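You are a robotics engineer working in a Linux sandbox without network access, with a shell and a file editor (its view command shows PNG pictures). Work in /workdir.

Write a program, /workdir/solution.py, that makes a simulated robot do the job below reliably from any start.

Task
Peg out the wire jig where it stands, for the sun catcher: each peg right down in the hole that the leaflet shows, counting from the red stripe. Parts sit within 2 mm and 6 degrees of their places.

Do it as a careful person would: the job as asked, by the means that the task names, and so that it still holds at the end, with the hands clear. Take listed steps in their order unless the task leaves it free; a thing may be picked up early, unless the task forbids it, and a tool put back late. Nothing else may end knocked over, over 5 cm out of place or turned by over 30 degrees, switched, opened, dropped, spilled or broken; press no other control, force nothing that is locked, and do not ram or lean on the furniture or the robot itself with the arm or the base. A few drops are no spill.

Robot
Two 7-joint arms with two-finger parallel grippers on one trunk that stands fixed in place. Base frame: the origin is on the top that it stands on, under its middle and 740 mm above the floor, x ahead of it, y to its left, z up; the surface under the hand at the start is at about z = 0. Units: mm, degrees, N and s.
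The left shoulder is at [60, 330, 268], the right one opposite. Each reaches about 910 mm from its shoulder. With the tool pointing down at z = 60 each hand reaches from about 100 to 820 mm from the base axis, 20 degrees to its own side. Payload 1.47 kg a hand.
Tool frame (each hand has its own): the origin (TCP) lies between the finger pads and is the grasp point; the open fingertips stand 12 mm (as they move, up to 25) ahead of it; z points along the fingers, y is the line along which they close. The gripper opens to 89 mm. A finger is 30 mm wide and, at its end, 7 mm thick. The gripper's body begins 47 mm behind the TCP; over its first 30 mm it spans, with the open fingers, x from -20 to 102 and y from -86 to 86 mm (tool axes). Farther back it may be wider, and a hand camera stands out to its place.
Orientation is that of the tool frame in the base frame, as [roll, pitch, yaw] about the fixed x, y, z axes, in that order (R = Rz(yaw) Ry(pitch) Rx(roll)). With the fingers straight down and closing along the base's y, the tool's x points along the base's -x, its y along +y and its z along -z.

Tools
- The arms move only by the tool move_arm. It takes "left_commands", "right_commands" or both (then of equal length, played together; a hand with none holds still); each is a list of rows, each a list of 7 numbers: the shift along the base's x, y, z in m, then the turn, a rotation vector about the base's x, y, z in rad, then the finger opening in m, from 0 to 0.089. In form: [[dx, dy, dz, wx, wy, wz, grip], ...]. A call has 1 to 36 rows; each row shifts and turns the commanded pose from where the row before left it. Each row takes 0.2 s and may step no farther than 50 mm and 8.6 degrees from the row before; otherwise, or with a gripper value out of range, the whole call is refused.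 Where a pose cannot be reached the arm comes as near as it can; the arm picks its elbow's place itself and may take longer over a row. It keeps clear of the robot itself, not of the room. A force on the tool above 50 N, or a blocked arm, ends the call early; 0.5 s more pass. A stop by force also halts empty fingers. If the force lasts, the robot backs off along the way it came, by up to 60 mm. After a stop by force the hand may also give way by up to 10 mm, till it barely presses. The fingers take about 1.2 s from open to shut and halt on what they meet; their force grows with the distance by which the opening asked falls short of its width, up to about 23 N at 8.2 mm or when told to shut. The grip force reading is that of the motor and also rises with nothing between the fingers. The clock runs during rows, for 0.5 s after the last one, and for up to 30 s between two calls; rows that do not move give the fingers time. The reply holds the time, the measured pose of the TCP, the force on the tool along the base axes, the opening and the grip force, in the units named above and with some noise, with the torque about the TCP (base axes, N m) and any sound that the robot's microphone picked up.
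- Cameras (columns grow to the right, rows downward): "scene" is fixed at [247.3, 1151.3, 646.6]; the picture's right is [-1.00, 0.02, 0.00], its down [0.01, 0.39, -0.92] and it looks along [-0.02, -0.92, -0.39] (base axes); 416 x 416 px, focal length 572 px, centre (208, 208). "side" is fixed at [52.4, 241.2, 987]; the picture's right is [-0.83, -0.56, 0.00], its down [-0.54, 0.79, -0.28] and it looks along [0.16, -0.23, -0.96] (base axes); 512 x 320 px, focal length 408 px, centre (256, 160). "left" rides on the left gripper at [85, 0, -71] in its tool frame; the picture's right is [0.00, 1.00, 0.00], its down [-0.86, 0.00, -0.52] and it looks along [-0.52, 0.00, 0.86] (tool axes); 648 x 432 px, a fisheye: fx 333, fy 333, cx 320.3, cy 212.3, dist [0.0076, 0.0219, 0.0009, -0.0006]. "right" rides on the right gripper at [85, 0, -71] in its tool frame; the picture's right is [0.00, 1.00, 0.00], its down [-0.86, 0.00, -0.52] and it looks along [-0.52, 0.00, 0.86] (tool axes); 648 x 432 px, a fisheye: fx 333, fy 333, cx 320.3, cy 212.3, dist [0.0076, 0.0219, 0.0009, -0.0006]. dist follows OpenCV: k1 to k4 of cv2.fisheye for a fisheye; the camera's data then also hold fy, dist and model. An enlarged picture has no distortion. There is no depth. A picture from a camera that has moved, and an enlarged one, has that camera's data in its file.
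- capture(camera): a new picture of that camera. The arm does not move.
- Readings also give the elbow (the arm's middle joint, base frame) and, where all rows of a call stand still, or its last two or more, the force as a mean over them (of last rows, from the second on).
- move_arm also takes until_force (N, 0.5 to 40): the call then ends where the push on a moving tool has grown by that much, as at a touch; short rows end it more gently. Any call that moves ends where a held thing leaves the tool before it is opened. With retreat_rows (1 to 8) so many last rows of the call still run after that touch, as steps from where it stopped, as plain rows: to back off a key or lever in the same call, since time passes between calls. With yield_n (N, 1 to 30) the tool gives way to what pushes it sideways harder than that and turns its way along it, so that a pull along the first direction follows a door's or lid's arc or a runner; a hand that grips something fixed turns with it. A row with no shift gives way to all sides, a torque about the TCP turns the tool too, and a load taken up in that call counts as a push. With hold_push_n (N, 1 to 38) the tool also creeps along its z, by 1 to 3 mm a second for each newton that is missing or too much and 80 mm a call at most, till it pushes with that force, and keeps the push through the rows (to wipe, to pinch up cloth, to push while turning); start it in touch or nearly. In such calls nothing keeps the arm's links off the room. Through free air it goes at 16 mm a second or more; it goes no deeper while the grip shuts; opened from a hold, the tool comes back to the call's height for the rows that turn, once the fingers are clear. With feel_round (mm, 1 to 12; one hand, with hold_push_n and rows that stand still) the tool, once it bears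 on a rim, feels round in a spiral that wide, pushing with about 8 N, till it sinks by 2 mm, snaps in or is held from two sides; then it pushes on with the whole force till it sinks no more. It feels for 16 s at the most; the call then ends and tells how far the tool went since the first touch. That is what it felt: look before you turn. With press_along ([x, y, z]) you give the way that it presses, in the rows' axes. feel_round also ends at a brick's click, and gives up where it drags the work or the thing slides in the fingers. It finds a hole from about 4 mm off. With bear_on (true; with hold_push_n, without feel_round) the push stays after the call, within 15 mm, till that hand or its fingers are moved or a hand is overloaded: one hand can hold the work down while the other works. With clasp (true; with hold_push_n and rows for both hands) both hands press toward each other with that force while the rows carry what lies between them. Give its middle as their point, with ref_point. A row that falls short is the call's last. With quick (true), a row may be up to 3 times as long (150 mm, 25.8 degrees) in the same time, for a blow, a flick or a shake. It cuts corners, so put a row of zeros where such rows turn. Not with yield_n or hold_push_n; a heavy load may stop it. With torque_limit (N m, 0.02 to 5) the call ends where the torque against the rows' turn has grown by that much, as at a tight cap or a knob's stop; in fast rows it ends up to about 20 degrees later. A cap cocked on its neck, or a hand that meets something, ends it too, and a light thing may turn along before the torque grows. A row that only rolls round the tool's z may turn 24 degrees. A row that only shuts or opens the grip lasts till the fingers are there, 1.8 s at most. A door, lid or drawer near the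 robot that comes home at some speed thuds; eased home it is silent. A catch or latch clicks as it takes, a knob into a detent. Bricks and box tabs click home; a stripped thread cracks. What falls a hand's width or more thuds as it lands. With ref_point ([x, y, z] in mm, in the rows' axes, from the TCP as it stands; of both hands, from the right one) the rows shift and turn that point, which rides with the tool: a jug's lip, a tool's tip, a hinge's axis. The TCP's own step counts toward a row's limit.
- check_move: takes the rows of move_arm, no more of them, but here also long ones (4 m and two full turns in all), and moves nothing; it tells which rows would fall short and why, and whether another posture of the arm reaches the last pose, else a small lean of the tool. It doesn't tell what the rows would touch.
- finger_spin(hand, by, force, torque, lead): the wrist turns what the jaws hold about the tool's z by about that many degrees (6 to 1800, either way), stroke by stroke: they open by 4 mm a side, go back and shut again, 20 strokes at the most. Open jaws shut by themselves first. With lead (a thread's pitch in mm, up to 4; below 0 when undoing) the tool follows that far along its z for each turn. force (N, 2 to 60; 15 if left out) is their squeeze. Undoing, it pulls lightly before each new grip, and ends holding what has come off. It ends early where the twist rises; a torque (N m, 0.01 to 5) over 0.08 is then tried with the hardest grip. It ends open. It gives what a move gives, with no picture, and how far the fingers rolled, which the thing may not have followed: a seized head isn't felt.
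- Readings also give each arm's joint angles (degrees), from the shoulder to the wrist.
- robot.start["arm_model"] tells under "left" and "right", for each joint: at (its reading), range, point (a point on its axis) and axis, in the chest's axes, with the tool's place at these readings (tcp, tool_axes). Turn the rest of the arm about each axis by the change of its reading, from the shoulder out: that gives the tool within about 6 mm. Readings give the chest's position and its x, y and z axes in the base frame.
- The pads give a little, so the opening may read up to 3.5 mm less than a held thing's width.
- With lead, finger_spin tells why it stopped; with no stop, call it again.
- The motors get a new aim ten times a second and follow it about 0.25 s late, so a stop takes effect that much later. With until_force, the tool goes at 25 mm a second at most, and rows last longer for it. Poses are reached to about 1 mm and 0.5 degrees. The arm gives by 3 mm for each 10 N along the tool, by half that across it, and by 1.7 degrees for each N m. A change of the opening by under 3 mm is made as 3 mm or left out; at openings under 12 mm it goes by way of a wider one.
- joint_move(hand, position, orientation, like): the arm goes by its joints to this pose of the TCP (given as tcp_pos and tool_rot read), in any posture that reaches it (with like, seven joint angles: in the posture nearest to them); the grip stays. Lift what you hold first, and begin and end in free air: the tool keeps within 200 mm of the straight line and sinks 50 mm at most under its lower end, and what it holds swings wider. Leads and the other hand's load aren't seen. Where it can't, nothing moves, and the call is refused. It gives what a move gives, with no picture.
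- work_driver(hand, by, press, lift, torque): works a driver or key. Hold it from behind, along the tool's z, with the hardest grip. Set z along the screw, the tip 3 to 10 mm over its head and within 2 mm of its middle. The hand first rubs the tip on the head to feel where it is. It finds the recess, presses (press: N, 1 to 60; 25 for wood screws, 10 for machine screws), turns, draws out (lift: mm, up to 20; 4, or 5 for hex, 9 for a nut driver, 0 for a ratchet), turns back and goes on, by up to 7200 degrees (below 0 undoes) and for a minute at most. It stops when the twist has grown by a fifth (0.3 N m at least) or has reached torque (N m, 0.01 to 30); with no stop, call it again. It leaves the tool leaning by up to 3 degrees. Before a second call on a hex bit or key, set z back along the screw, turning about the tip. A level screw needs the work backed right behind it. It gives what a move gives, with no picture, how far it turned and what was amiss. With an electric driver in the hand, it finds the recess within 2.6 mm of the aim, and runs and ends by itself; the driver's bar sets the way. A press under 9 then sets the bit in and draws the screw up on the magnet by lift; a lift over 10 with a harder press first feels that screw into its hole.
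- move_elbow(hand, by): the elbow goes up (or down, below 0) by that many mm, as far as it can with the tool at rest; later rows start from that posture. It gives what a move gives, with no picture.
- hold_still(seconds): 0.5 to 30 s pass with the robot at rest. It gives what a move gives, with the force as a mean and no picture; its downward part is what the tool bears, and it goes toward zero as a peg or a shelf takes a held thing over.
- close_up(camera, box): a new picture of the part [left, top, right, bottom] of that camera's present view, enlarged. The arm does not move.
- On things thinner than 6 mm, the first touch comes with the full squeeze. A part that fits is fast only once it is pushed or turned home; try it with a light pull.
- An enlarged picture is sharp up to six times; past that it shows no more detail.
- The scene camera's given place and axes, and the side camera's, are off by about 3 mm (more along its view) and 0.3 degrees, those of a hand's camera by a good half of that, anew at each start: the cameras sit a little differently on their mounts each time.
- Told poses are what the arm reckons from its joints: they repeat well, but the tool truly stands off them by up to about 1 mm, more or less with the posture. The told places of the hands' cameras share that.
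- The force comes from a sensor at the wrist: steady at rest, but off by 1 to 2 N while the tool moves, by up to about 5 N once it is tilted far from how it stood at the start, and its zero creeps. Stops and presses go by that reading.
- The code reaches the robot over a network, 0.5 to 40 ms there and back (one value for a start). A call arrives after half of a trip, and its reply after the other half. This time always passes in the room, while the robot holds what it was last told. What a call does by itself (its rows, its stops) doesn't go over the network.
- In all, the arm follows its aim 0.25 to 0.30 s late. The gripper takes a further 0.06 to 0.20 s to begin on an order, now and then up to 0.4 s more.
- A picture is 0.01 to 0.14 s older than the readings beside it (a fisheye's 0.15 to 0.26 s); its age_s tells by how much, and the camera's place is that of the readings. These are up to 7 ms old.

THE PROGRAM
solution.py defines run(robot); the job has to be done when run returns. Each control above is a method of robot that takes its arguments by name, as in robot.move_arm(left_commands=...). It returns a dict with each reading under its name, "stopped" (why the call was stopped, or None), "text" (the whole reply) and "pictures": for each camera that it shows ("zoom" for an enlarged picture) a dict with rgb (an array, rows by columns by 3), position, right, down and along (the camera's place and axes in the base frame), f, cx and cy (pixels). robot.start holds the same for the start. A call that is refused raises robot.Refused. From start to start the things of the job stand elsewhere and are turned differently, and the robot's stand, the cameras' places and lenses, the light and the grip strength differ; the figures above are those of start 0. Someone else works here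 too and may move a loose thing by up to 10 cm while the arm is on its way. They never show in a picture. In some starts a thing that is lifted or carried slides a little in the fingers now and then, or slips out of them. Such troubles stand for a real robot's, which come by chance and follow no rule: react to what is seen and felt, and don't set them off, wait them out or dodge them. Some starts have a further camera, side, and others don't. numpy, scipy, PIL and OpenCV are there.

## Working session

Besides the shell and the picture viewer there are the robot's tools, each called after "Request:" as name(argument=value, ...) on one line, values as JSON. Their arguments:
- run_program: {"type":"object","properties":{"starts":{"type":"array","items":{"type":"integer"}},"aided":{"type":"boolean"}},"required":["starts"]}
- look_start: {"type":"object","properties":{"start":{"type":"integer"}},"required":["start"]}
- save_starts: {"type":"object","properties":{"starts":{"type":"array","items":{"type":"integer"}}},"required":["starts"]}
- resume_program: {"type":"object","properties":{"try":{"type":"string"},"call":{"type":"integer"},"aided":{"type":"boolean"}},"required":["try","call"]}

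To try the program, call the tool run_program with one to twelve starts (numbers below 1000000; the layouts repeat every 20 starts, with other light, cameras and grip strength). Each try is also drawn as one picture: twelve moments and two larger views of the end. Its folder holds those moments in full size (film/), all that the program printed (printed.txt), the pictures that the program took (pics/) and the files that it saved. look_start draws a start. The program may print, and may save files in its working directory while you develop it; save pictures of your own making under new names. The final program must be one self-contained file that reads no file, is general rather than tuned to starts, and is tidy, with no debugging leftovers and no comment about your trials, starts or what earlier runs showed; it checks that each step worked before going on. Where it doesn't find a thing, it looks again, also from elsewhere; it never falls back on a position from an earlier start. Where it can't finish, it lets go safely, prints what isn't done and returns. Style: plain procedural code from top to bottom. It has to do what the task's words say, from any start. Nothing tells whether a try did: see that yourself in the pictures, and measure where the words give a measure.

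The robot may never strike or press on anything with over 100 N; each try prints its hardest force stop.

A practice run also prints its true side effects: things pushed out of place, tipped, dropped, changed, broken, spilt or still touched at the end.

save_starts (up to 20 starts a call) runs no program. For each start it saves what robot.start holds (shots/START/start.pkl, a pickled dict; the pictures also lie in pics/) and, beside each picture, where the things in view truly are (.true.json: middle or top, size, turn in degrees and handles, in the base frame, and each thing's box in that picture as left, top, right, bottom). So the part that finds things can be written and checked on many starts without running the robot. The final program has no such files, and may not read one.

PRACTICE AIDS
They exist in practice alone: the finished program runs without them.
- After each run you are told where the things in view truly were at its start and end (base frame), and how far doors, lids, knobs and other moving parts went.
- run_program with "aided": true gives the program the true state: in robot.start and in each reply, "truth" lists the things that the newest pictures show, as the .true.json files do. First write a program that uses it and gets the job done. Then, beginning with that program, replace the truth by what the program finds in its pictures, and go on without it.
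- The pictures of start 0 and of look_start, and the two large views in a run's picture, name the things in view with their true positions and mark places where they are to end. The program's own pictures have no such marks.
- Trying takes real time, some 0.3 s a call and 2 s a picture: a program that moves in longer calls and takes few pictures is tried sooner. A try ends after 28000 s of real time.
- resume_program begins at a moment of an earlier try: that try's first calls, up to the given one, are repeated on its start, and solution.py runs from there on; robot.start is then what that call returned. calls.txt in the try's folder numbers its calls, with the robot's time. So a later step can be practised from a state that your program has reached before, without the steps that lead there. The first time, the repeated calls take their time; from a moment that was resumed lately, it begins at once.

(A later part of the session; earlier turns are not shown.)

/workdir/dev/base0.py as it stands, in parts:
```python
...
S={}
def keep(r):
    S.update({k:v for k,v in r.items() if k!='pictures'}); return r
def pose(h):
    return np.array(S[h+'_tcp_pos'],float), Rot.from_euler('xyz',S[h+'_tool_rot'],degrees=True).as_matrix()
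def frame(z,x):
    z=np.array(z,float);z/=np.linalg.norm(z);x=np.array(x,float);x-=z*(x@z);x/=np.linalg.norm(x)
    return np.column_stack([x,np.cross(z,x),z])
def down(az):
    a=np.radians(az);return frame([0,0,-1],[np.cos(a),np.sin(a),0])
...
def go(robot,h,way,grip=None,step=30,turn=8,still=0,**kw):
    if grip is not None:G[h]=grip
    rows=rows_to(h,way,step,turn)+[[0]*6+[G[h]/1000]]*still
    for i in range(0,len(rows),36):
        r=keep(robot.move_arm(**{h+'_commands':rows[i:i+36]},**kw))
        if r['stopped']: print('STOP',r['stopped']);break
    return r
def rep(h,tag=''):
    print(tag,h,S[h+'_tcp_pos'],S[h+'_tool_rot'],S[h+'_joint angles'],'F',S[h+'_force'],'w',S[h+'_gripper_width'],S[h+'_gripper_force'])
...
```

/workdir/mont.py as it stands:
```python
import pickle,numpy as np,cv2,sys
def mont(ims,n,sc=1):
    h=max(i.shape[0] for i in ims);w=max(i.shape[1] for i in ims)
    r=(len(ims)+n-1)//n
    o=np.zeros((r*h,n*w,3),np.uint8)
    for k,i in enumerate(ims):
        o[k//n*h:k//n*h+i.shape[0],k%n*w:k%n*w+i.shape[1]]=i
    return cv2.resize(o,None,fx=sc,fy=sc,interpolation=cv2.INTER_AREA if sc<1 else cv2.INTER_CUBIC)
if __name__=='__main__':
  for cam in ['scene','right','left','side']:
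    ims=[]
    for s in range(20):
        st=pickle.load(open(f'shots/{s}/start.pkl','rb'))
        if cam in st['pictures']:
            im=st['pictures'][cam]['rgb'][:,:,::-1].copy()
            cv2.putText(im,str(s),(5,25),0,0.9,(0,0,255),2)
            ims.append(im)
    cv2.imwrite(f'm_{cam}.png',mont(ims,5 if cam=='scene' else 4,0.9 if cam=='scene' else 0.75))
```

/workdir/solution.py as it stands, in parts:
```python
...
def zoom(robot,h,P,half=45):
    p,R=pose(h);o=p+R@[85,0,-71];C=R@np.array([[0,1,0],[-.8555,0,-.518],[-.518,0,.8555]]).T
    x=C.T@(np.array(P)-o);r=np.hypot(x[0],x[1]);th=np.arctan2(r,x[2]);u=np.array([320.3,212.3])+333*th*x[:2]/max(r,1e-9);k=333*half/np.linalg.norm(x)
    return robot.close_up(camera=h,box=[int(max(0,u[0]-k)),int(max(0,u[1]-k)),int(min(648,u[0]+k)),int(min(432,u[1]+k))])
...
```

View /workdir/v.png

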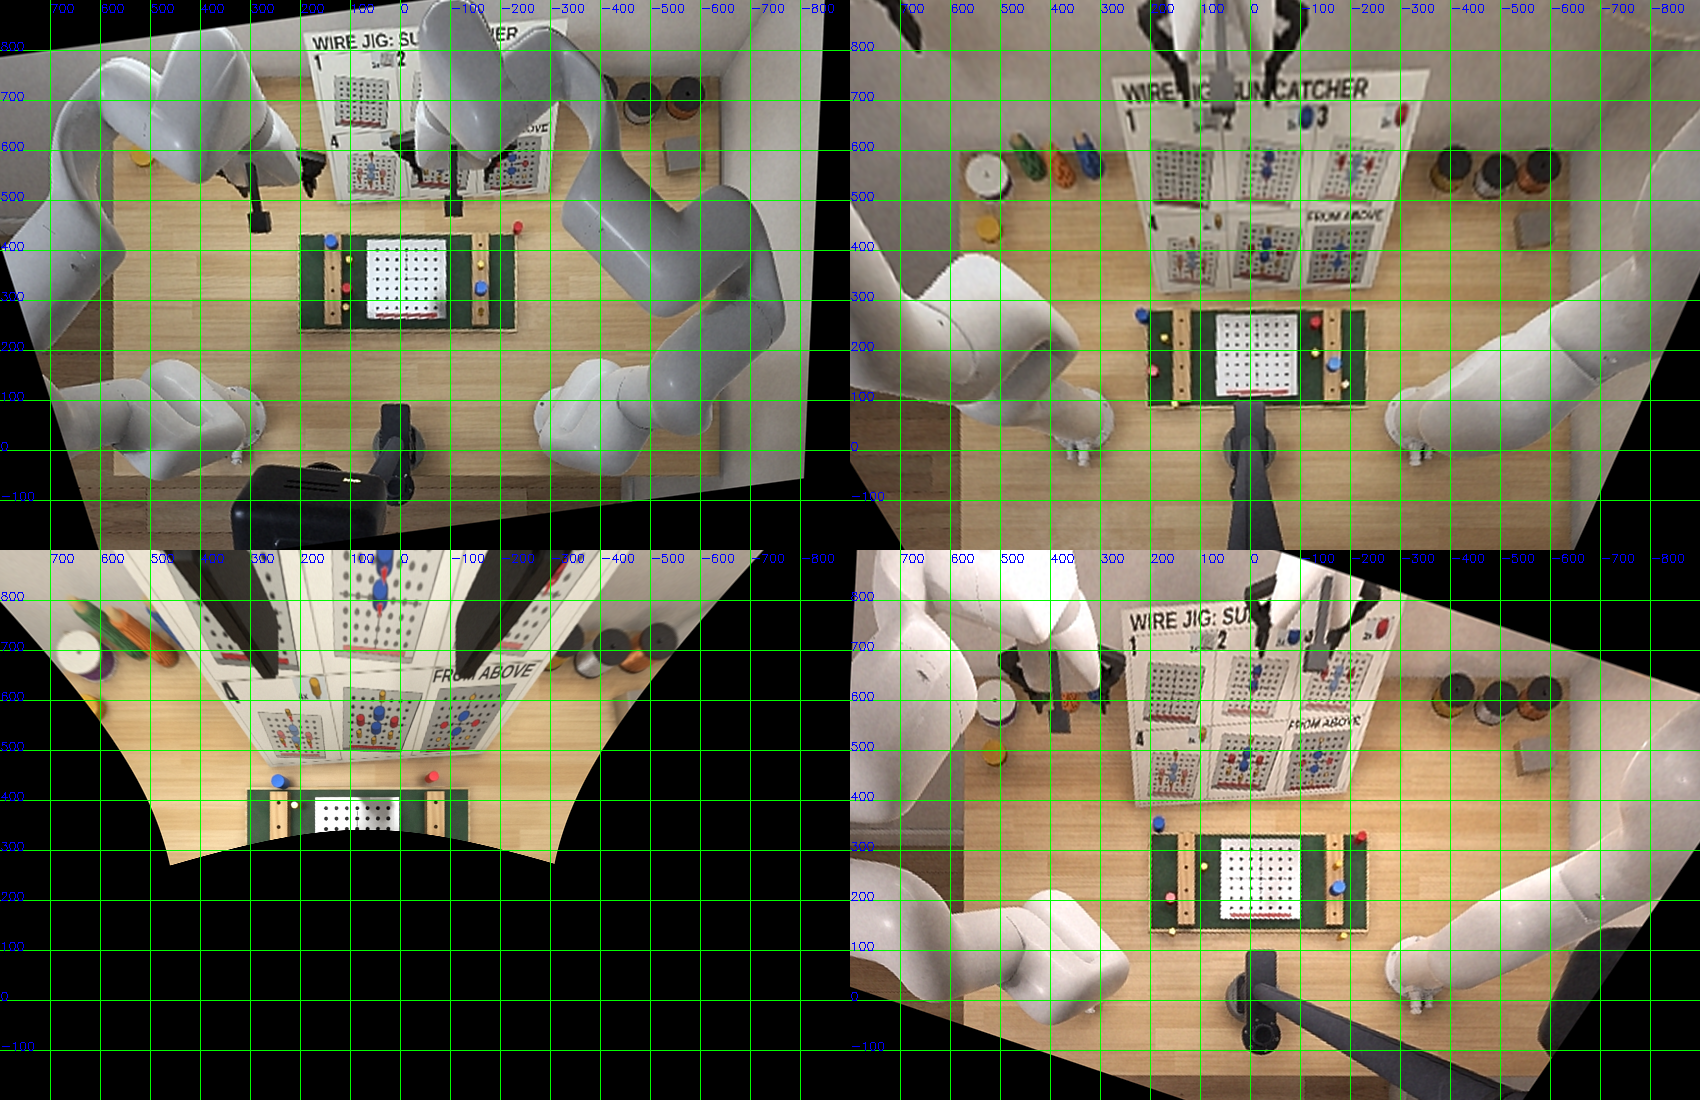

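```bash
cd /workdir; cat > dev/kin0.py <<'E'
from scipy.optimize import least_squares
def fk(h,q):
    m=S['arm_model'][h];R=np.eye(3);t=np.zeros(3);pts=[]
    for a,p,ax,v in zip(m['at'],m['point'],m['axis'],q):
        p=np.array(p);pts.append(R@p+t);ax=np.array(ax)/np.linalg.norm(ax)
        Q=cv2.Rodrigues(ax*np.radians(v-a))[0];t=t+R@(p-Q@p);R=R@Q
    c=np.array(S['chest position'])
    return R@m['tcp']+t+c,R@np.array(m['tool_axes']).T,np.array(pts)+c
def ik(h,p,R):
    sg=1 if h=='right' else -1;sh=np.array(S['arm_model'][h]['point'][0])
    w=np.array(p)-R[:,2]*200-sh;phi=sg*np.degrees(np.arctan2(w[1],w[0]));az=sg*np.degrees(np.arctan2(R[1,0]+R[1,2]*0,R[0,0]))
    flat=R[2,2]>-0.7
    seed=[phi,-20,165,90,90,-150] if flat else [phi,0,140,0,40,(phi-az+180)%360-180]
    def f(v):
        a,B,_=fk(h,np.insert(v,2,0));return np.r_[a-p,200*Rot.from_matrix(B@R.T).as_rotvec()]
    r=least_squares(f,seed);return np.insert(r.x,2,0),r.cost
def jm(robot,h,p,R):
    q,c=ik(h,np.array(p,float),R);t0=S['t']
    try:
        r=keep(robot.joint_move(hand=h,position=[float(v) for v in p],orientation=[float(v) for v in Rot.from_matrix(R).as_euler('xyz',degrees=True)],like=[float(v) for v in q]))
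        print('jm',h,p,'want',q.round(0),round(c,2),'got',S[h+'_joint angles'],S[h+'_tcp_pos'],'el',S[h+'_elbow'],'dt %.1f'%(S['t']-t0),r['stopped'],[k for k in r if not k.startswith(('left','right','chest','text','truth','pictures','t','stopped'))])
    except robot.Refused as e: print('REFUSED',h,p,q.round(0),e)
E
cat dev/base0.py dev/kin0.py > solution.py; cat >> solution.py <<'E'
def run(robot):
    keep(robot.start)
    for h in ('left','right'): go(robot,h,[([290,pose(h)[0][1],280],None)],grip=40)
    jm(robot,'left',[300,350,200],down(225))
    jm(robot,'right',[300,-300,200],down(135))
    jm(robot,'right',[120,-20,150],down(180))
    jm(robot,'right',[120,-20,150],down(0))
    jm(robot,'right',[120,-170,130],down(180))
    print(robot.check_move(right_commands=[[0,0,-0.09,0,0,0,0.04]])['text'])
    jm(robot,'right',[123,-15,150],down(180))
    print(robot.check_move(right_commands=[[0,0,-0.092,0,0,0,0.04]])['text'])
    jm(robot,'right',[123,-15,150],down(0))
    print(robot.check_move(right_commands=[[0,0,-0.092,0,0,0,0.04]])['text'])
    jm(robot,'right',[300,-100,150],down(0))
    go(robot,'right',[(None,down(90)),([280,0,150],down(180))]);rep('right');print(S['right_elbow'])
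    keep(robot.move_elbow(hand='right',by=100));rep('right');print(S['right_elbow'],S['t'])
    jm(robot,'right',[280,0,220],down(-90))
    jm(robot,'left',[280,120,200],frame([0,-1,0],[0,0,1]))
    jm(robot,'left',[300,350,200],down(225))
    jm(robot,'right',[280,-30,200],frame([0,1,0],[0,0,1]))
    jm(robot,'right',[300,-300,200],down(135))
    jm(robot,'left',[83,140,150],down(180))
    print(robot.check_move(left_commands=[[0,0,-0.097,0,0,0,0.04]])['text'])
    jm(robot,'left',[300,350,200],down(225))
    for k in range(4):
        keep(robot.hold_still(seconds=0.5));print(S['left_tcp_pos'],S['left_tool_rot'])
E
```

```text
(no output)
```

Request:
run_program(starts=[4], aided=true)

```text
start 4: the program ran to its end; ended at 61 s after 27 calls; force stops 0; side effects: none; picture: runs/005_start4/film.png
truly, at the start (base frame, mm): large blue peg middle [398.0, 130.0, 30.0], turned -90.0 degrees; large blue peg middle [308.0, -160.0, 30.0], turned -90.0 degrees; medium red peg middle [307.0, 99.0, 28.0], turned 147.0 degrees; medium red peg middle [426.0, -232.0, 28.0], turned -49.0 degrees; small gold peg middle [270.0, 101.0, 28.0], turned 81.0 degrees; small gold peg middle [362.0, 95.0, 28.0], turned -28.0 degrees; small gold peg middle [263.0, -160.0, 30.0], turned -90.0 degrees; small gold peg middle [353.0, -160.0, 30.0], turned -90.0 degrees; jig leaflet middle [594.0, -81.0, 133.0], turned -87.0 degrees; wire jig middle [330.0, -15.0, 19.0], turned -90.0 degrees; green project board middle [330.0, -15.0, 13.0], turned -90.0 degrees
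truly, at the end (base frame, mm): large blue peg middle [398.0, 130.0, 30.0], turned -90.0 degrees; large blue peg middle [308.0, -160.0, 30.0], turned -90.0 degrees; medium red peg middle [307.0, 99.0, 28.0], turned 147.0 degrees; medium red peg middle [426.0, -232.0, 28.0], turned -49.0 degrees; small gold peg middle [270.0, 101.0, 28.0], turned 81.0 degrees; small gold peg middle [362.0, 95.0, 28.0], turned -28.0 degrees; small gold peg middle [263.0, -160.0, 30.0], turned -90.0 degrees; small gold peg middle [353.0, -160.0, 30.0], turned -90.0 degrees; wire jig middle [330.0, -15.0, 19.0], turned -90.0 degrees; green project board middle [330.0, -15.0, 13.0], turned -90.0 degrees; jig leaflet middle [594.0, -81.0, 133.0], turned -87.0 degrees; beeswax cake middle [585.0, 510.0, 7.0], turned 90.0 degrees; orange thread cone middle [690.0, 363.0, 38.0], turned 90.0 degrees; steel bench block middle [580.0, -560.0, 10.0], turned 98.0 degrees; blue thread cone middle [707.0, 305.0, 38.0], turned 90.0 degrees; brass wire reel middle [695.0, -395.0, 15.0], turned 90.0 degrees
ne ['hardest press of base, trunk or arm so far', 'stops so far']
 right [279.9, 1.2, 150.3] [180.0, -0.2, -179.7] [71.1, -7.8, -14.5, 138.9, -2.4, 48.8, -122.0] F [0.4, 0.0, -0.1] w 39.5 0.1
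[76.0, -324.0, 565.0]
 right [279.9, 0.8, 150.3] [179.9, -0.2, -179.9] [71.0, -7.9, -14.5, 139.0, -2.4, 48.7, -121.9] F [0.2, -0.2, 0.0] w 39.5 0.0
[76.0, -325.2, 564.8] 31.6
jm right [280, 0, 220] want [ 56. -13.   0. 132.  -0.  61. 146.] 0.0 got [52.7, -13.5, 3.4, 132.6, 1.0, 60.7, 145.6] [279.6, 0.5, 220.0] el [47.0, -342.0, 565.1] dt 5.9 None ['hardest press of base, trunk or arm so far', 'stops so far']
jm left [280, 120, 200] want [ -11.   -9.    0.  169.   80.   94. -160.] 0.0 got [-9.4, -9.0, -1.2, 168.6, 79.8, 93.4, -159.9] [280.3, 119.7, 199.8] el [66.0, 331.9, 566.0] dt 2.4 None ['hardest press of base, trunk or arm so far', 'stops so far']
jm left [300, 350, 200] want [  -5.  -48.    0.  160.   -0.   68. -140.] 0.0 got [-4.9, -47.9, 0.0, 160.0, 0.0, 67.9, -140.0] [300.0, 350.4, 199.9] el [-122.1, 314.8, 503.0] dt 2.2 None ['hardest press of base, trunk or arm so far', 'stops so far']
jm right [280, -30, 200] want [  15.   -8.    0.  168.  104.   85. -160.] 0.0 got [16.7, -8.2, -1.4, 167.9, 104.3, 84.7, -160.3] [279.3, -29.6, 199.9] el [70.0, -328.1, 566.0] dt 6.8 None ['hardest press of base, trunk or arm so far', 'stops so far']
jm right [300, -300, 200] want [   7.  -48.    0.  160.   -0.   68. -128.] 0.0 got [6.5, -47.5, 0.5, 159.7, 0.4, 67.7, -128.1] [299.9, -300.2, 199.9] el [-119.0, -350.0, 504.9] dt 2.7 None ['hardest press of base, trunk or arm so far', 'stops so far']
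jm left [83, 140, 150] want [ 83. -61.   0. 173.  -0.  68. -97.] 0.0 got [83.2, -60.8, 0.0, 173.4, -0.2, 67.6, -96.6] [83.0, 140.1, 150.0] el [32.9, 559.1, 457.0] dt 2.5 None ['hardest press of base, trunk or arm so far', 'stops so far']
every row is in reach
jm left [300, 350, 200] want [  -5.  -48.    0.  160.   -0.   68. -140.] 0.0 got [-4.6, -47.5, -0.2, 159.7, -0.1, 68.0, -140.0] [300.4, 350.3, 200.5] el [-120.0, 315.9, 504.9] dt 2.5 None ['hardest press of base, trunk or arm so far', 'stops so far']
[300.4, 350.3, 200.4] [-180.0, -0.1, -134.8]
[300.4, 350.2, 200.4] [-180.0, -0.1, -134.8]
[300.4, 350.2, 200.4] [-180.0, -0.1, -134.8]
[300.4, 350.2, 200.4] [-180.0, -0.1, -134.8]
```

```bash
cd /workdir; cat $(ls -d runs/*|tail -1)/printed.txt | cut -c1-260
```

```text
jm left [300, 350, 200] want [  -5.  -48.    0.  160.   -0.   68. -140.] 0.0 got [-4.9, -47.6, -0.1, 159.9, 0.1, 67.8, -139.8] [300.3, 350.5, 199.4] el [-120.1, 315.0, 505.1] dt 1.8 None []
jm right [300, -300, 200] want [   7.  -48.    0.  160.   -0.   68. -128.] 0.0 got [6.7, -47.6, 0.2, 159.9, 0.4, 67.7, -128.2] [299.5, -300.4, 199.3] el [-120.0, -351.0, 503.8] dt 1.8 None []
jm right [120, -20, 150] want [  79.  -24.    0.  154.   -0.   50. -101.] 0.0 got [78.4, -24.1, 0.7, 153.8, 0.2, 50.5, -101.0] [119.8, -19.6, 150.5] el [45.2, -399.9, 557.0] dt 2.1 None []
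jm right [120, -20, 150] want [ 79. -24.   0. 154.  -0.  50.  79.] 0.0 got [75.7, -24.1, 3.3, 153.9, 1.9, 50.5, 77.3] [120.2, -19.9, 150.0] el [39.0, -398.9, 557.0] dt 4.3 None []
jm right [120, -170, 130] want [  70.  -68.    0.  179.   -0.   69. -110.] 0.0 got [70.9, -61.9, 0.0, 176.5, 0.0, 65.4, -104.4] [120.9, -154.7, 133.0] el [-16.0, -551.1, 452.1] dt 5.4 stopped (right hand): the arm was blocked (forearm on something outside); th
every row is in reach
jm right [123, -15, 150] want [  79.  -23.    0.  153.   -0.   50. -101.] 0.0 got [77.3, -23.0, 1.4, 153.0, 0.8, 50.2, -101.8] [123.0, -14.7, 150.4] el [44.0, -394.0, 557.9] dt 1.6 None ['hardest press of base, trunk or arm so far', 'stops so far']
every row is in reach
jm right [123, -15, 150] want [ 79. -23.   0. 153.  -0.  50.  79.] 0.0 got [75.7, -23.1, 2.9, 153.2, 1.7, 49.9, 77.4] [123.3, -14.6, 150.0] el [40.9, -394.0, 557.9] dt 4.3 None ['hardest press of base, trunk or arm so far', 'stops so far']
every row is in reach
jm right [300, -100, 150] want [ 44. -21.   0. 151.  -0.  49.  44.] 0.0 got [42.4, -20.6, 1.2, 151.1, 0.9, 49.6, 43.1] [300.1, -100.3, 150.4] el [18.9, -365.7, 560.9] dt 1.4 None ['hardest press of base, trunk or arm so far', 'stops so far']
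 right [279.9, 1.2, 150.3] [180.0, -0.2, -179.7] [71.1, -7.8, -14.5, 138.9, -2.4, 48.8, -122.0] F [0.4, 0.0, -0.1] w 39.5 0.1
[76.0, -324.0, 565.0]
 right [279.9, 0.8, 150.3] [179.9, -0.2, -179.9] [71.0, -7.9, -14.5, 139.0, -2.4, 48.7, -121.9] F [0.2, -0.2, 0.0] w 39.5 0.0
[76.0, -325.2, 564.8] 31.6
jm right [280, 0, 220] want [ 56. -13.   0. 132.  -0.  61. 146.] 0.0 got [52.7, -13.5, 3.4, 132.6, 1.0, 60.7, 145.6] [279.6, 0.5, 220.0] el [47.0, -342.0, 565.1] dt 5.9 None ['hardest press of base, trunk or arm so far', 'stops so far']
jm left [280, 120, 200] want [ -11.   -9.    0.  169.   80.   94. -160.] 0.0 got [-9.4, -9.0, -1.2, 168.6, 79.8, 93.4, -159.9] [280.3, 119.7, 199.8] el [66.0, 331.9, 566.0] dt 2.4 None ['hardest press of base, trunk or arm so far', 'stops so far']
jm left [300, 350, 200] want [  -5.  -48.    0.  160.   -0.   68. -140.] 0.0 got [-4.9, -47.9, 0.0, 160.0, 0.0, 67.9, -140.0] [300.0, 350.4, 199.9] el [-122.1, 314.8, 503.0] dt 2.2 None ['hardest press of base, trunk or arm so far', 'stops so far']
jm right [280, -30, 200] want [  15.   -8.    0.  168.  104.   85. -160.] 0.0 got [16.7, -8.2, -1.4, 167.9, 104.3, 84.7, -160.3] [279.3, -29.6, 199.9] el [70.0, -328.1, 566.0] dt 6.8 None ['hardest press of base, trunk or arm so far', 'stops so far']
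jm right [300, -300, 200] want [   7.  -48.    0.  160.   -0.   68. -128.] 0.0 got [6.5, -47.5, 0.5, 159.7, 0.4, 67.7, -128.1] [299.9, -300.2, 199.9] el [-119.0, -350.0, 504.9] dt 2.7 None ['hardest press of base, trunk or arm so far', 'stops so far']
jm left [83, 140, 150] want [ 83. -61.   0. 173.  -0.  68. -97.] 0.0 got [83.2, -60.8, 0.0, 173.4, -0.2, 67.6, -96.6] [83.0, 140.1, 150.0] el [32.9, 559.1, 457.0] dt 2.5 None ['hardest press of base, trunk or arm so far', 'stops so far']
every row is in reach
jm left [300, 350, 200] want [  -5.  -48.    0.  160.   -0.   68. -140.] 0.0 got [-4.6, -47.5, -0.2, 159.7, -0.1, 68.0, -140.0] [300.4, 350.3, 200.5] el [-120.0, 315.9, 504.9] dt 2.5 None ['hardest press of base, trunk or arm so far', 'stops so far']
[300.4, 350.3, 200.4] [-180.0, -0.1, -134.8]
[300.4, 350.2, 200.4] [-180.0, -0.1, -134.8]
[300.4, 350.2, 200.4] [-180.0, -0.1, -134.8]
[300.4, 350.2, 200.4] [-180.0, -0.1, -134.8]
```

```bash
cd /workdir; cat > dev/util.py <<'E'
import cv2,json,numpy as np,glob,sys
sys.path.insert(0,'/workdir')
from mont import mont
def load(f):
    c={k:(np.array(v) if isinstance(v,list) else v) for k,v in json.load(open(f[:-4]+'.json')).items()}
    c['rgb']=cv2.imread(f)[:,:,::-1].copy();return c
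def proj(c,X):
    X=X-c['position'];x,y,z=X@c['right'],X@c['down'],X@c['along']
    if 'dist' in c:
        r=np.hypot(x,y);th=np.arctan2(r,z);k=c['dist'];td=th*(1+k[0]*th**2+k[1]*th**4+k[2]*th**6+k[3]*th**8)
        return c['cx']+c['f']*td*x/r,c['cy']+c['fy']*td*y/r
    return c['cx']+c['f']*x/z,c['cy']+c['f']*y/z
E
python3 - <<'E'
import sys;sys.path.insert(0,'dev')
from util import *
c=load('runs/003_start4/pics/042_left.png')
ims=[]
for yy in (15,8):
    X,Z=np.meshgrid(np.arange(-80,80,.2),np.arange(100,-35,-.2))
    u,v=proj(c,np.dstack([259.1+X,0*X+yy,250.4+Z]))
    im=cv2.remap(c['rgb'][:,:,::-1],u.astype('f4'),v.astype('f4'),cv2.INTER_CUBIC)
    im=(255*(im/255.)**0.5).astype('u1')
    for x in range(-80,80,10): cv2.line(im,((x+80)*5,0),((x+80)*5,700),(0,200,0),1);cv2.putText(im,str(x),((x+80)*5,12),0,0.4,(255,0,0),1)
    for z in range(-30,100,10): cv2.line(im,(0,(100-z)*5),(800,(100-z)*5),(0,200,0),1);cv2.putText(im,str(z),(0,(100-z)*5),0,0.4,(255,0,0),1)
    ims.append(im)
cv2.imwrite('v.png',mont(ims,2))
p='runs/004_start4/pics/'
fs=sorted(glob.glob(p+'*zoom.png'))
cv2.imwrite('v2.png',mont([cv2.imread(f) for f in fs[4:12]+fs[16:20]],4,0.6))
E
```

```text
(no output)
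```

View /workdir/v.png

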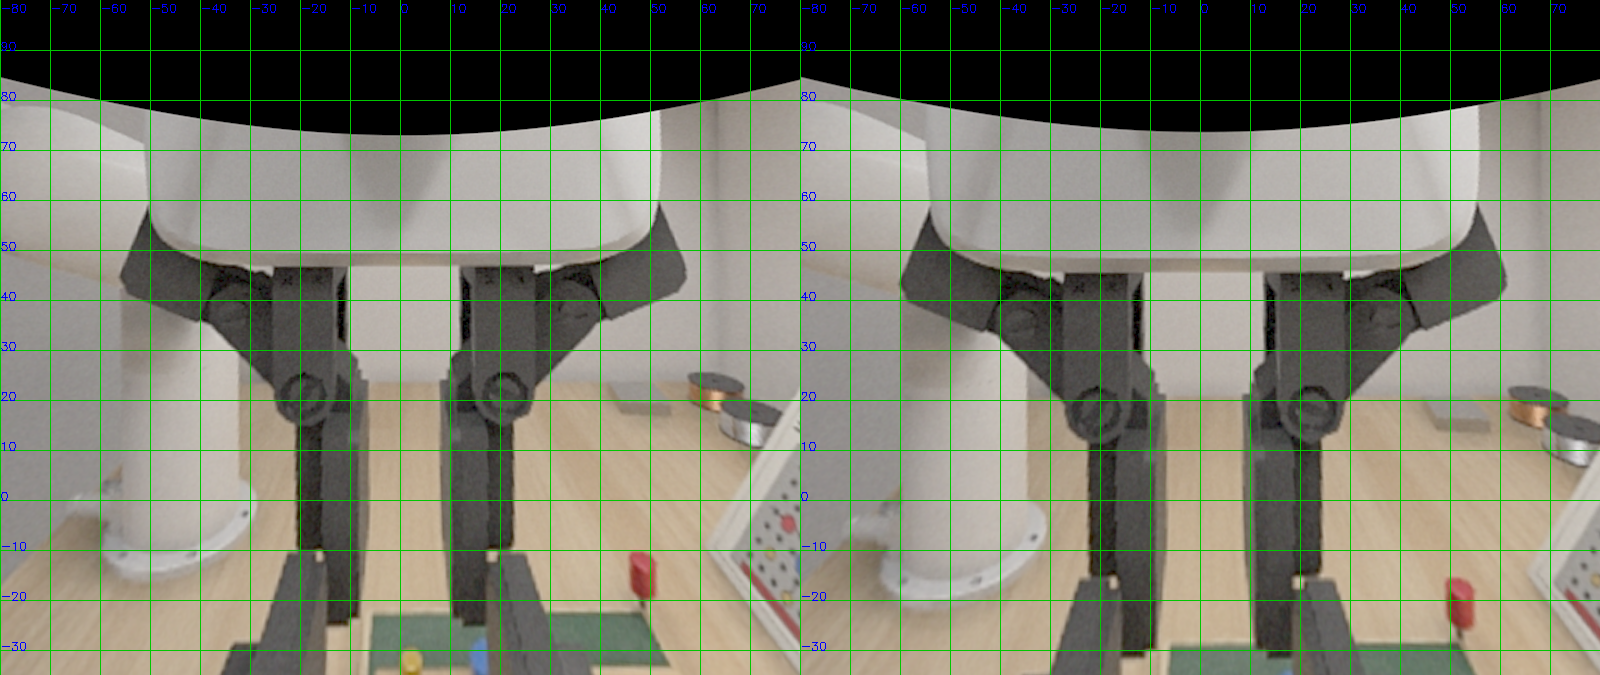

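View /workdir/v2.png

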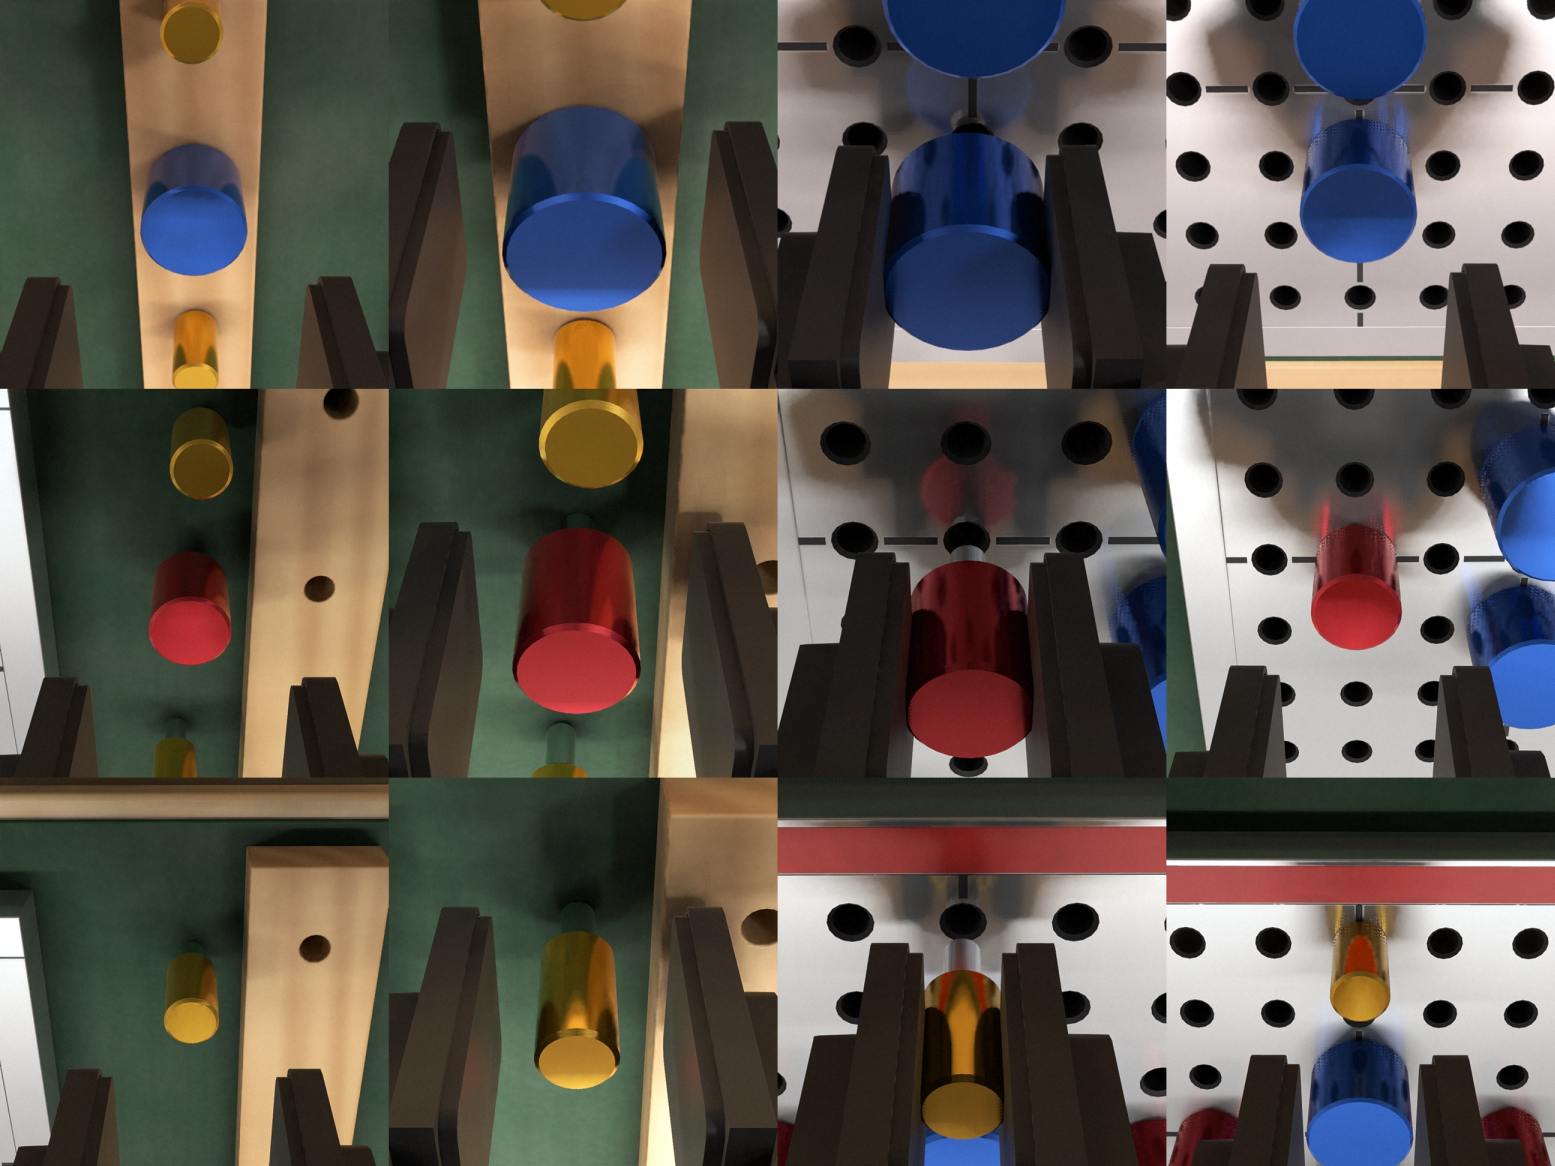

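```bash
cd /workdir; cat dev/base0.py dev/kin0.py > solution.py; cat >> solution.py <<'E'
import json
def swing(robot,h,p,R):
    q,c=ik(h,np.array(p,float),R)
    keep(robot.joint_move(hand=h,position=[float(v) for v in p],orientation=[float(v) for v in Rot.from_matrix(R).as_euler('xyz',degrees=True)],like=[float(v) for v in q]))
    if S['stopped']: print('STOP',S['stopped'])
def zoom(robot,h,P,half=45):
    p,R=pose(h);o=p+R@[85,0,-71];C=R@np.array([[0,1,0],[-.8555,0,-.518],[-.518,0,.8555]]).T
    x=C.T@(np.array(P)-o);r=np.hypot(x[0],x[1]);th=np.arctan2(r,x[2]);u=np.array([320.3,212.3])+333*th*x[:2]/max(r,1e-9);k=333*half/np.linalg.norm(x)
    return robot.close_up(camera=h,box=[int(max(0,u[0]-k)),int(max(0,u[1]-k)),int(min(648,u[0]+k)),int(min(432,u[1]+k))])
LOG=[]
def snap(tag,h,r,**kw):
    pic=list(r['pictures'].values())[0]
    LOG.append(dict(tag=tag,hand=h,pic={k:(cv2.imencode('.png',v)[1] if k=='rgb' else v) for k,v in pic.items()},truth=r['truth'],pose=pose(h),q=S[h+'_joint angles'],w=S[h+'_gripper_width'],**kw))
def run(robot):
    keep(robot.start)
    T=robot.start['truth'];J=np.array([t for t in T if t['name']=='wire jig'][0]['centre'],float)
    Lf=[t for t in T if 'leaflet' in t['name']][0]
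    SG={'right':1,'left':-1}
    def azi(h,p,j7):
        phi=np.degrees(np.arctan2(SG[h]*p[1]+330,p[0]-60));return SG[h]*(phi-j7)
    def park(h):
        p=[300,-SG[h]*340,200];go(robot,h,[(p,down(azi(h,p,-125)))],step=40);swing(robot,h,p,down(azi(h,p,-125)))
    def to(h,p,az):
        go(robot,h,[(p,down(az))],step=40)
        if abs(S[h+'_joint angles'][2])>10: swing(robot,h,p,down(az))
        keep(robot.hold_still(seconds=0.5))
    park('left')
    to('right',[230,-40,250],180);snap('lookout','right',robot.capture(camera='right'))
    pegs=[t for t in T if 'peg' in t['name']]
    def hand(c): return min(SG,key=lambda h:abs(np.hypot(c[0]-60,c[1]+SG[h]*330)-430))
    for h in ('right','left'):
        s=SG[h]
        for k,j7 in enumerate((-130,-10,110)):
            p=[J[0],J[1],150]
            if k==0: to(h,p,azi(h,p,j7))
            else: swing(robot,h,p,down(azi(h,p,j7)));keep(robot.hold_still(seconds=0.5))
            snap('calib',h,robot.capture(camera=h))
            if k<2: snap('calibzoom',h,zoom(robot,h,[J[0],J[1],27],85))
        swing(robot,h,p,down(azi(h,p,-130)))
        p=[J[0]-45,J[1]+s*70,250];to(h,p,180);snap('survey',h,robot.capture(camera=h))
        if h=='right':
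            y=np.radians(Lf['yaw']);ex=np.array([np.cos(y),np.sin(y),0]);ey=np.array([-np.sin(y),np.cos(y),0])
            P=np.array([*Lf['centre'][:2],0])-96.5*ey+135*ex+60*(ey*.454+np.array([0,0,.891]))
            snap('leaf',h,zoom(robot,h,P,90))
        for t in pegs:
            c=np.array(t['centre'],float)
            if hand(c)!=h: continue
            for k,j7 in enumerate((-140,-70)):
                p=[c[0],c[1],105]
                if k==0: to(h,p,azi(h,p,j7))
                else: swing(robot,h,p,down(azi(h,p,j7)));keep(robot.hold_still(seconds=0.5))
                snap('peg',h,zoom(robot,h,c,38),peg=t)
        go(robot,h,[([*pose(h)[0][:2],160],None)])
        park(h)
    pickle.dump(LOG,open('data.pkl','wb'))
E
```

```text
(no output)
```

Request:
run_program(starts=[0,5], aided=true)

```text
start 0: the program ran to its end; ended at 118 s after 97 calls; force stops 0; side effects: none; picture: runs/006_start0/film.png
truly, at the start (base frame, mm): large blue peg middle [363.0, 158.0, 28.0], turned 61.0 degrees; large blue peg middle [258.0, -160.0, 30.0], turned -90.0 degrees; medium red peg middle [259.0, 88.0, 20.0], turned -179.0 degrees; medium red peg middle [388.0, -185.0, 12.0], turned -65.0 degrees; small gold peg middle [205.0, 181.0, 28.0], turned 132.0 degrees; small gold peg middle [298.0, 86.0, 28.0], turned -71.0 degrees; small gold peg middle [211.0, -115.0, 28.0], turned -167.0 degrees; small gold peg middle [327.0, -118.0, 28.0], turned 35.0 degrees; jig leaflet middle [537.0, 26.0, 133.0], turned -92.0 degrees; wire jig middle [280.0, -15.0, 19.0], turned -90.0 degrees; green project board middle [280.0, -15.0, 13.0], turned -90.0 degrees; orange thread cone middle [640.0, 363.0, 38.0], turned 90.0 degrees; beeswax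 cake middle [535.0, 510.0, 7.0], turned 90.0 degrees; blue thread cone middle [657.0, 305.0, 38.0], turned 90.0 degrees; green thread cone middle [655.0, 420.0, 38.0], turned 90.0 degrees; ribbon reel middle [630.0, 505.0, 11.0], turned 90.0 degrees
truly, at the end (base frame, mm): large blue peg middle [363.0, 158.0, 28.0], turned 61.0 degrees; large blue peg middle [258.0, -160.0, 30.0], turned -90.0 degrees; medium red peg middle [259.0, 88.0, 20.0], turned -179.0 degrees; medium red peg middle [388.0, -185.0, 12.0], turned -65.0 degrees; small gold peg middle [205.0, 181.0, 28.0], turned 132.0 degrees; small gold peg middle [298.0, 86.0, 28.0], turned -71.0 degrees; small gold peg middle [211.0, -115.0, 28.0], turned -167.0 degrees; small gold peg middle [327.0, -118.0, 28.0], turned 35.0 degrees; beeswax cake middle [535.0, 510.0, 7.0], turned 90.0 degrees; steel bench block middle [530.0, -560.0, 10.0], turned 98.0 degrees; wire jig middle [280.0, -15.0, 19.0], turned -90.0 degrees; green project board middle [280.0, -15.0, 13.0], turned -90.0 degrees; orange thread cone middle [640.0, 363.0, 38.0], turned 90.0 degrees; brass wire reel middle [645.0, -395.0, 15.0], turned 90.0 degrees; blue thread cone middle [657.0, 305.0, 38.0], turned 90.0 degrees; green thread cone middle [655.0, 420.0, 38.0], turned 90.0 degrees

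start 5: the program crashed; ended at 34 s after 26 calls; force stops 0; side effects: none; picture: runs/006_start5/film.png
truly, at the start (base frame, mm): large blue peg middle [250.0, 202.0, 28.0], turned -109.0 degrees; large blue peg middle [158.0, -160.0, 30.0], turned -90.0 degrees; medium red peg middle [145.0, 181.0, 28.0], turned 62.0 degrees; medium red peg middle [236.0, -125.0, 28.0], turned 168.0 degrees; small gold peg middle [83.0, 140.0, 28.0], turned -7.0 degrees; small gold peg middle [207.0, 159.0, 28.0], turned 84.0 degrees; small gold peg middle [118.0, -179.0, 30.0], turned 8.0 degrees; small gold peg middle [178.0, -124.0, 28.0], turned 87.0 degrees; jig leaflet middle [410.0, -29.0, 133.0], turned -89.0 degrees; green thread cone middle [555.0, 420.0, 38.0], turned 90.0 degrees; orange thread cone middle [540.0, 363.0, 38.0], turned 90.0 degrees; ribbon reel middle [530.0, 505.0, 11.0], turned 90.0 degrees; beeswax cake middle [435.0, 510.0, 7.0], turned 90.0 degrees; blue thread cone middle [557.0, 305.0, 38.0], turned 90.0 degrees; wire jig middle [180.0, -15.0, 19.0], turned -90.0 degrees; green project board middle [180.0, -15.0, 13.0], turned -90.0 degrees
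truly, at the end (base frame, mm): large blue peg middle [250.0, 202.0, 28.0], turned -109.0 degrees; large blue peg middle [158.0, -160.0, 30.0], turned -90.0 degrees; medium red peg middle [145.0, 181.0, 28.0], turned 62.0 degrees; medium red peg middle [236.0, -125.0, 28.0], turned 168.0 degrees; small gold peg middle [83.0, 140.0, 28.0], turned -7.0 degrees; small gold peg middle [207.0, 159.0, 28.0], turned 84.0 degrees; wire jig middle [180.0, -15.0, 19.0], turned -90.0 degrees; green project board middle [180.0, -15.0, 13.0], turned -90.0 degrees; jig leaflet middle [410.0, -29.0, 133.0], turned -89.0 degrees; beeswax cake middle [435.0, 510.0, 7.0], turned 90.0 degrees; orange thread cone middle [540.0, 363.0, 38.0], turned 90.0 degrees; blue thread cone middle [557.0, 305.0, 38.0], turned 90.0 degrees; green thread cone middle [555.0, 420.0, 38.0], turned 90.0 degrees; ribbon reel middle [530.0, 505.0, 11.0], turned 90.0 degrees
Traceback (most recent call last):
  File "solution.py", line 106, in run
    else: swing(robot,h,p,down(azi(h,p,j7)));keep(robot.hold_still(seconds=0.5))
          ~~~~~^^^^^^^^^^^^^^^^^^^^^^^^^^^^^
  File "solution.py", line 59, in swing
    keep(robot.joint_move(hand=h,position=[float(v) for v in p],orientation=[float(v) for v in Rot.from_matrix(R).as_euler('xyz',degrees=True)],like=[float(v) for v in q]))
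         ~~~~~~~~~~~~~~~~^^^^^^^^^^^^^^^^^^^^^^^^^^^^^^^^^^^^^^^^^^^^^^^^^^^^^^^^^^^^^^^^^^^^^^^^^^^^^^^^^^^^^^^^^^^^^^^^^^^^^^^^^^^^^^^^^^^^^^^^^^^^^^^^^^^^^^^^^^^^^^^^^^
Refused: it found no way there; nothing moved
```

```bash
cd /workdir; for d in $(ls -d runs/*|tail -2); do ls -la $d; cat $d/printed.txt | cut -c1-260; done; df -h . | tail -1
```

```text
total 15464
drwxr-xr-x 4 agent agent     4096 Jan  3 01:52 .
drwxr-xr-x 8 agent agent     4096 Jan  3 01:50 ..
-rw-r--r-- 1 agent agent     1926 Jan  1  1970 calls.txt
-rw-r--r-- 1 agent agent 14611133 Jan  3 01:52 data.pkl
drwxr-xr-x 2 agent agent     4096 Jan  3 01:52 film
-rw-r--r-- 1 agent agent  1191902 Jan  1  1970 film.png
drwxr-xr-x 2 agent agent     4096 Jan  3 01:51 pics
-rw-r--r-- 1 agent agent        0 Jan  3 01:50 printed.txt
-rw-r--r-- 1 agent agent     6168 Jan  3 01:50 solution.py
total 1024
drwxr-xr-x 4 agent agent    4096 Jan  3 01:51 .
drwxr-xr-x 8 agent agent    4096 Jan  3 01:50 ..
-rw-r--r-- 1 agent agent     481 Jan  1  1970 calls.txt
drwxr-xr-x 2 agent agent    4096 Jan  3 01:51 film
-rw-r--r-- 1 agent agent 1014213 Jan  1  1970 film.png
drwxr-xr-x 2 agent agent    4096 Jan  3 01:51 pics
-rw-r--r-- 1 agent agent    1041 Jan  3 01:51 printed.txt
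-rw-r--r-- 1 agent agent    6168 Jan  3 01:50 solution.py
Traceback (most recent call last):
  File "solution.py", line 106, in run
    else: swing(robot,h,p,down(azi(h,p,j7)));keep(robot.hold_still(seconds=0.5))
          ~~~~~^^^^^^^^^^^^^^^^^^^^^^^^^^^^^
  File "solution.py", line 59, in swing
    keep(robot.joint_move(hand=h,position=[float(v) for v in p],orientation=[float(v) for v in Rot.from_matrix(R).as_euler('xyz',degrees=True)],like=[float(v) for v in q]))
         ~~~~~~~~~~~~~~~~^^^^^^^^^^^^^^^^^^^^^^^^^^^^^^^^^^^^^^^^^^^^^^^^^^^^^^^^^^^^^^^^^^^^^^^^^^^^^^^^^^^^^^^^^^^^^^^^^^^^^^^^^^^^^^^^^^^^^^^^^^^^^^^^^^^^^^^^^^^^^^^^^^
Refused: it found no way there; nothing moved
/dev/vda        252G  1.6G   80G   2% /
```

```bash
cd /workdir; cat runs/006_start5/calls.txt | tr '\n' ';'; python3 - <<'E'
import pickle,cv2,numpy as np
from mont import mont
L=pickle.load(open('runs/006_start0/data.pkl','rb'))
ims=[cv2.imdecode(l['pic']['rgb'],1)[:,:,::-1] for l in L]
print([(l['tag'],l['hand']) for l in L])
cv2.imwrite('v.png',mont([i for i,l in zip(ims,L) if l['tag']!='peg'][:9],3,0.8))
cv2.imwrite('v2.png',mont([i for i,l in zip(ims,L) if l['tag']=='peg'],6,0.42))
E
```

```text
1 2.3 s move_arm;2 8.9 s joint_move;3 10.4 s move_arm;4 11.3 s joint_move;5 12.3 s hold_still;6 12.3 s capture;7 13.4 s move_arm;8 14.4 s hold_still;9 14.4 s capture;10 14.5 s close_up;11 17.6 s joint_move;12 18.6 s hold_still;13 18.6 s capture;14 18.6 s close_up;15 21.7 s joint_move;16 22.7 s hold_still;17 22.7 s capture;18 28.1 s joint_move;19 29.4 s move_arm;20 30.4 s hold_still;21 30.4 s capture;22 30.4 s close_up;23 32.9 s move_arm;24 33.9 s hold_still;25 33.9 s close_up;[('lookout', 'right'), ('calib', 'right'), ('calibzoom', 'right'), ('calib', 'right'), ('calibzoom', 'right'), ('calib', 'right'),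 ('survey', 'right'), ('leaf', 'right'), ('peg', 'right'), ('peg', 'right'), ('peg', 'right'), ('peg', 'right'), ('peg', 'right'), ('peg', 'right'), ('peg', 'right'), ('peg', 'right'), ('peg', 'right'), ('peg', 'right'), ('calib', 'left'), ('calibzoom', 'left'), ('calib', 'left'), ('calibzoom', 'left'), ('calib', 'left'), ('survey', 'left'), ('peg', 'left'), ('peg', 'left'), ('peg', 'left'), ('peg', 'left'), ('peg', 'left'), ('peg', 'left')]
```

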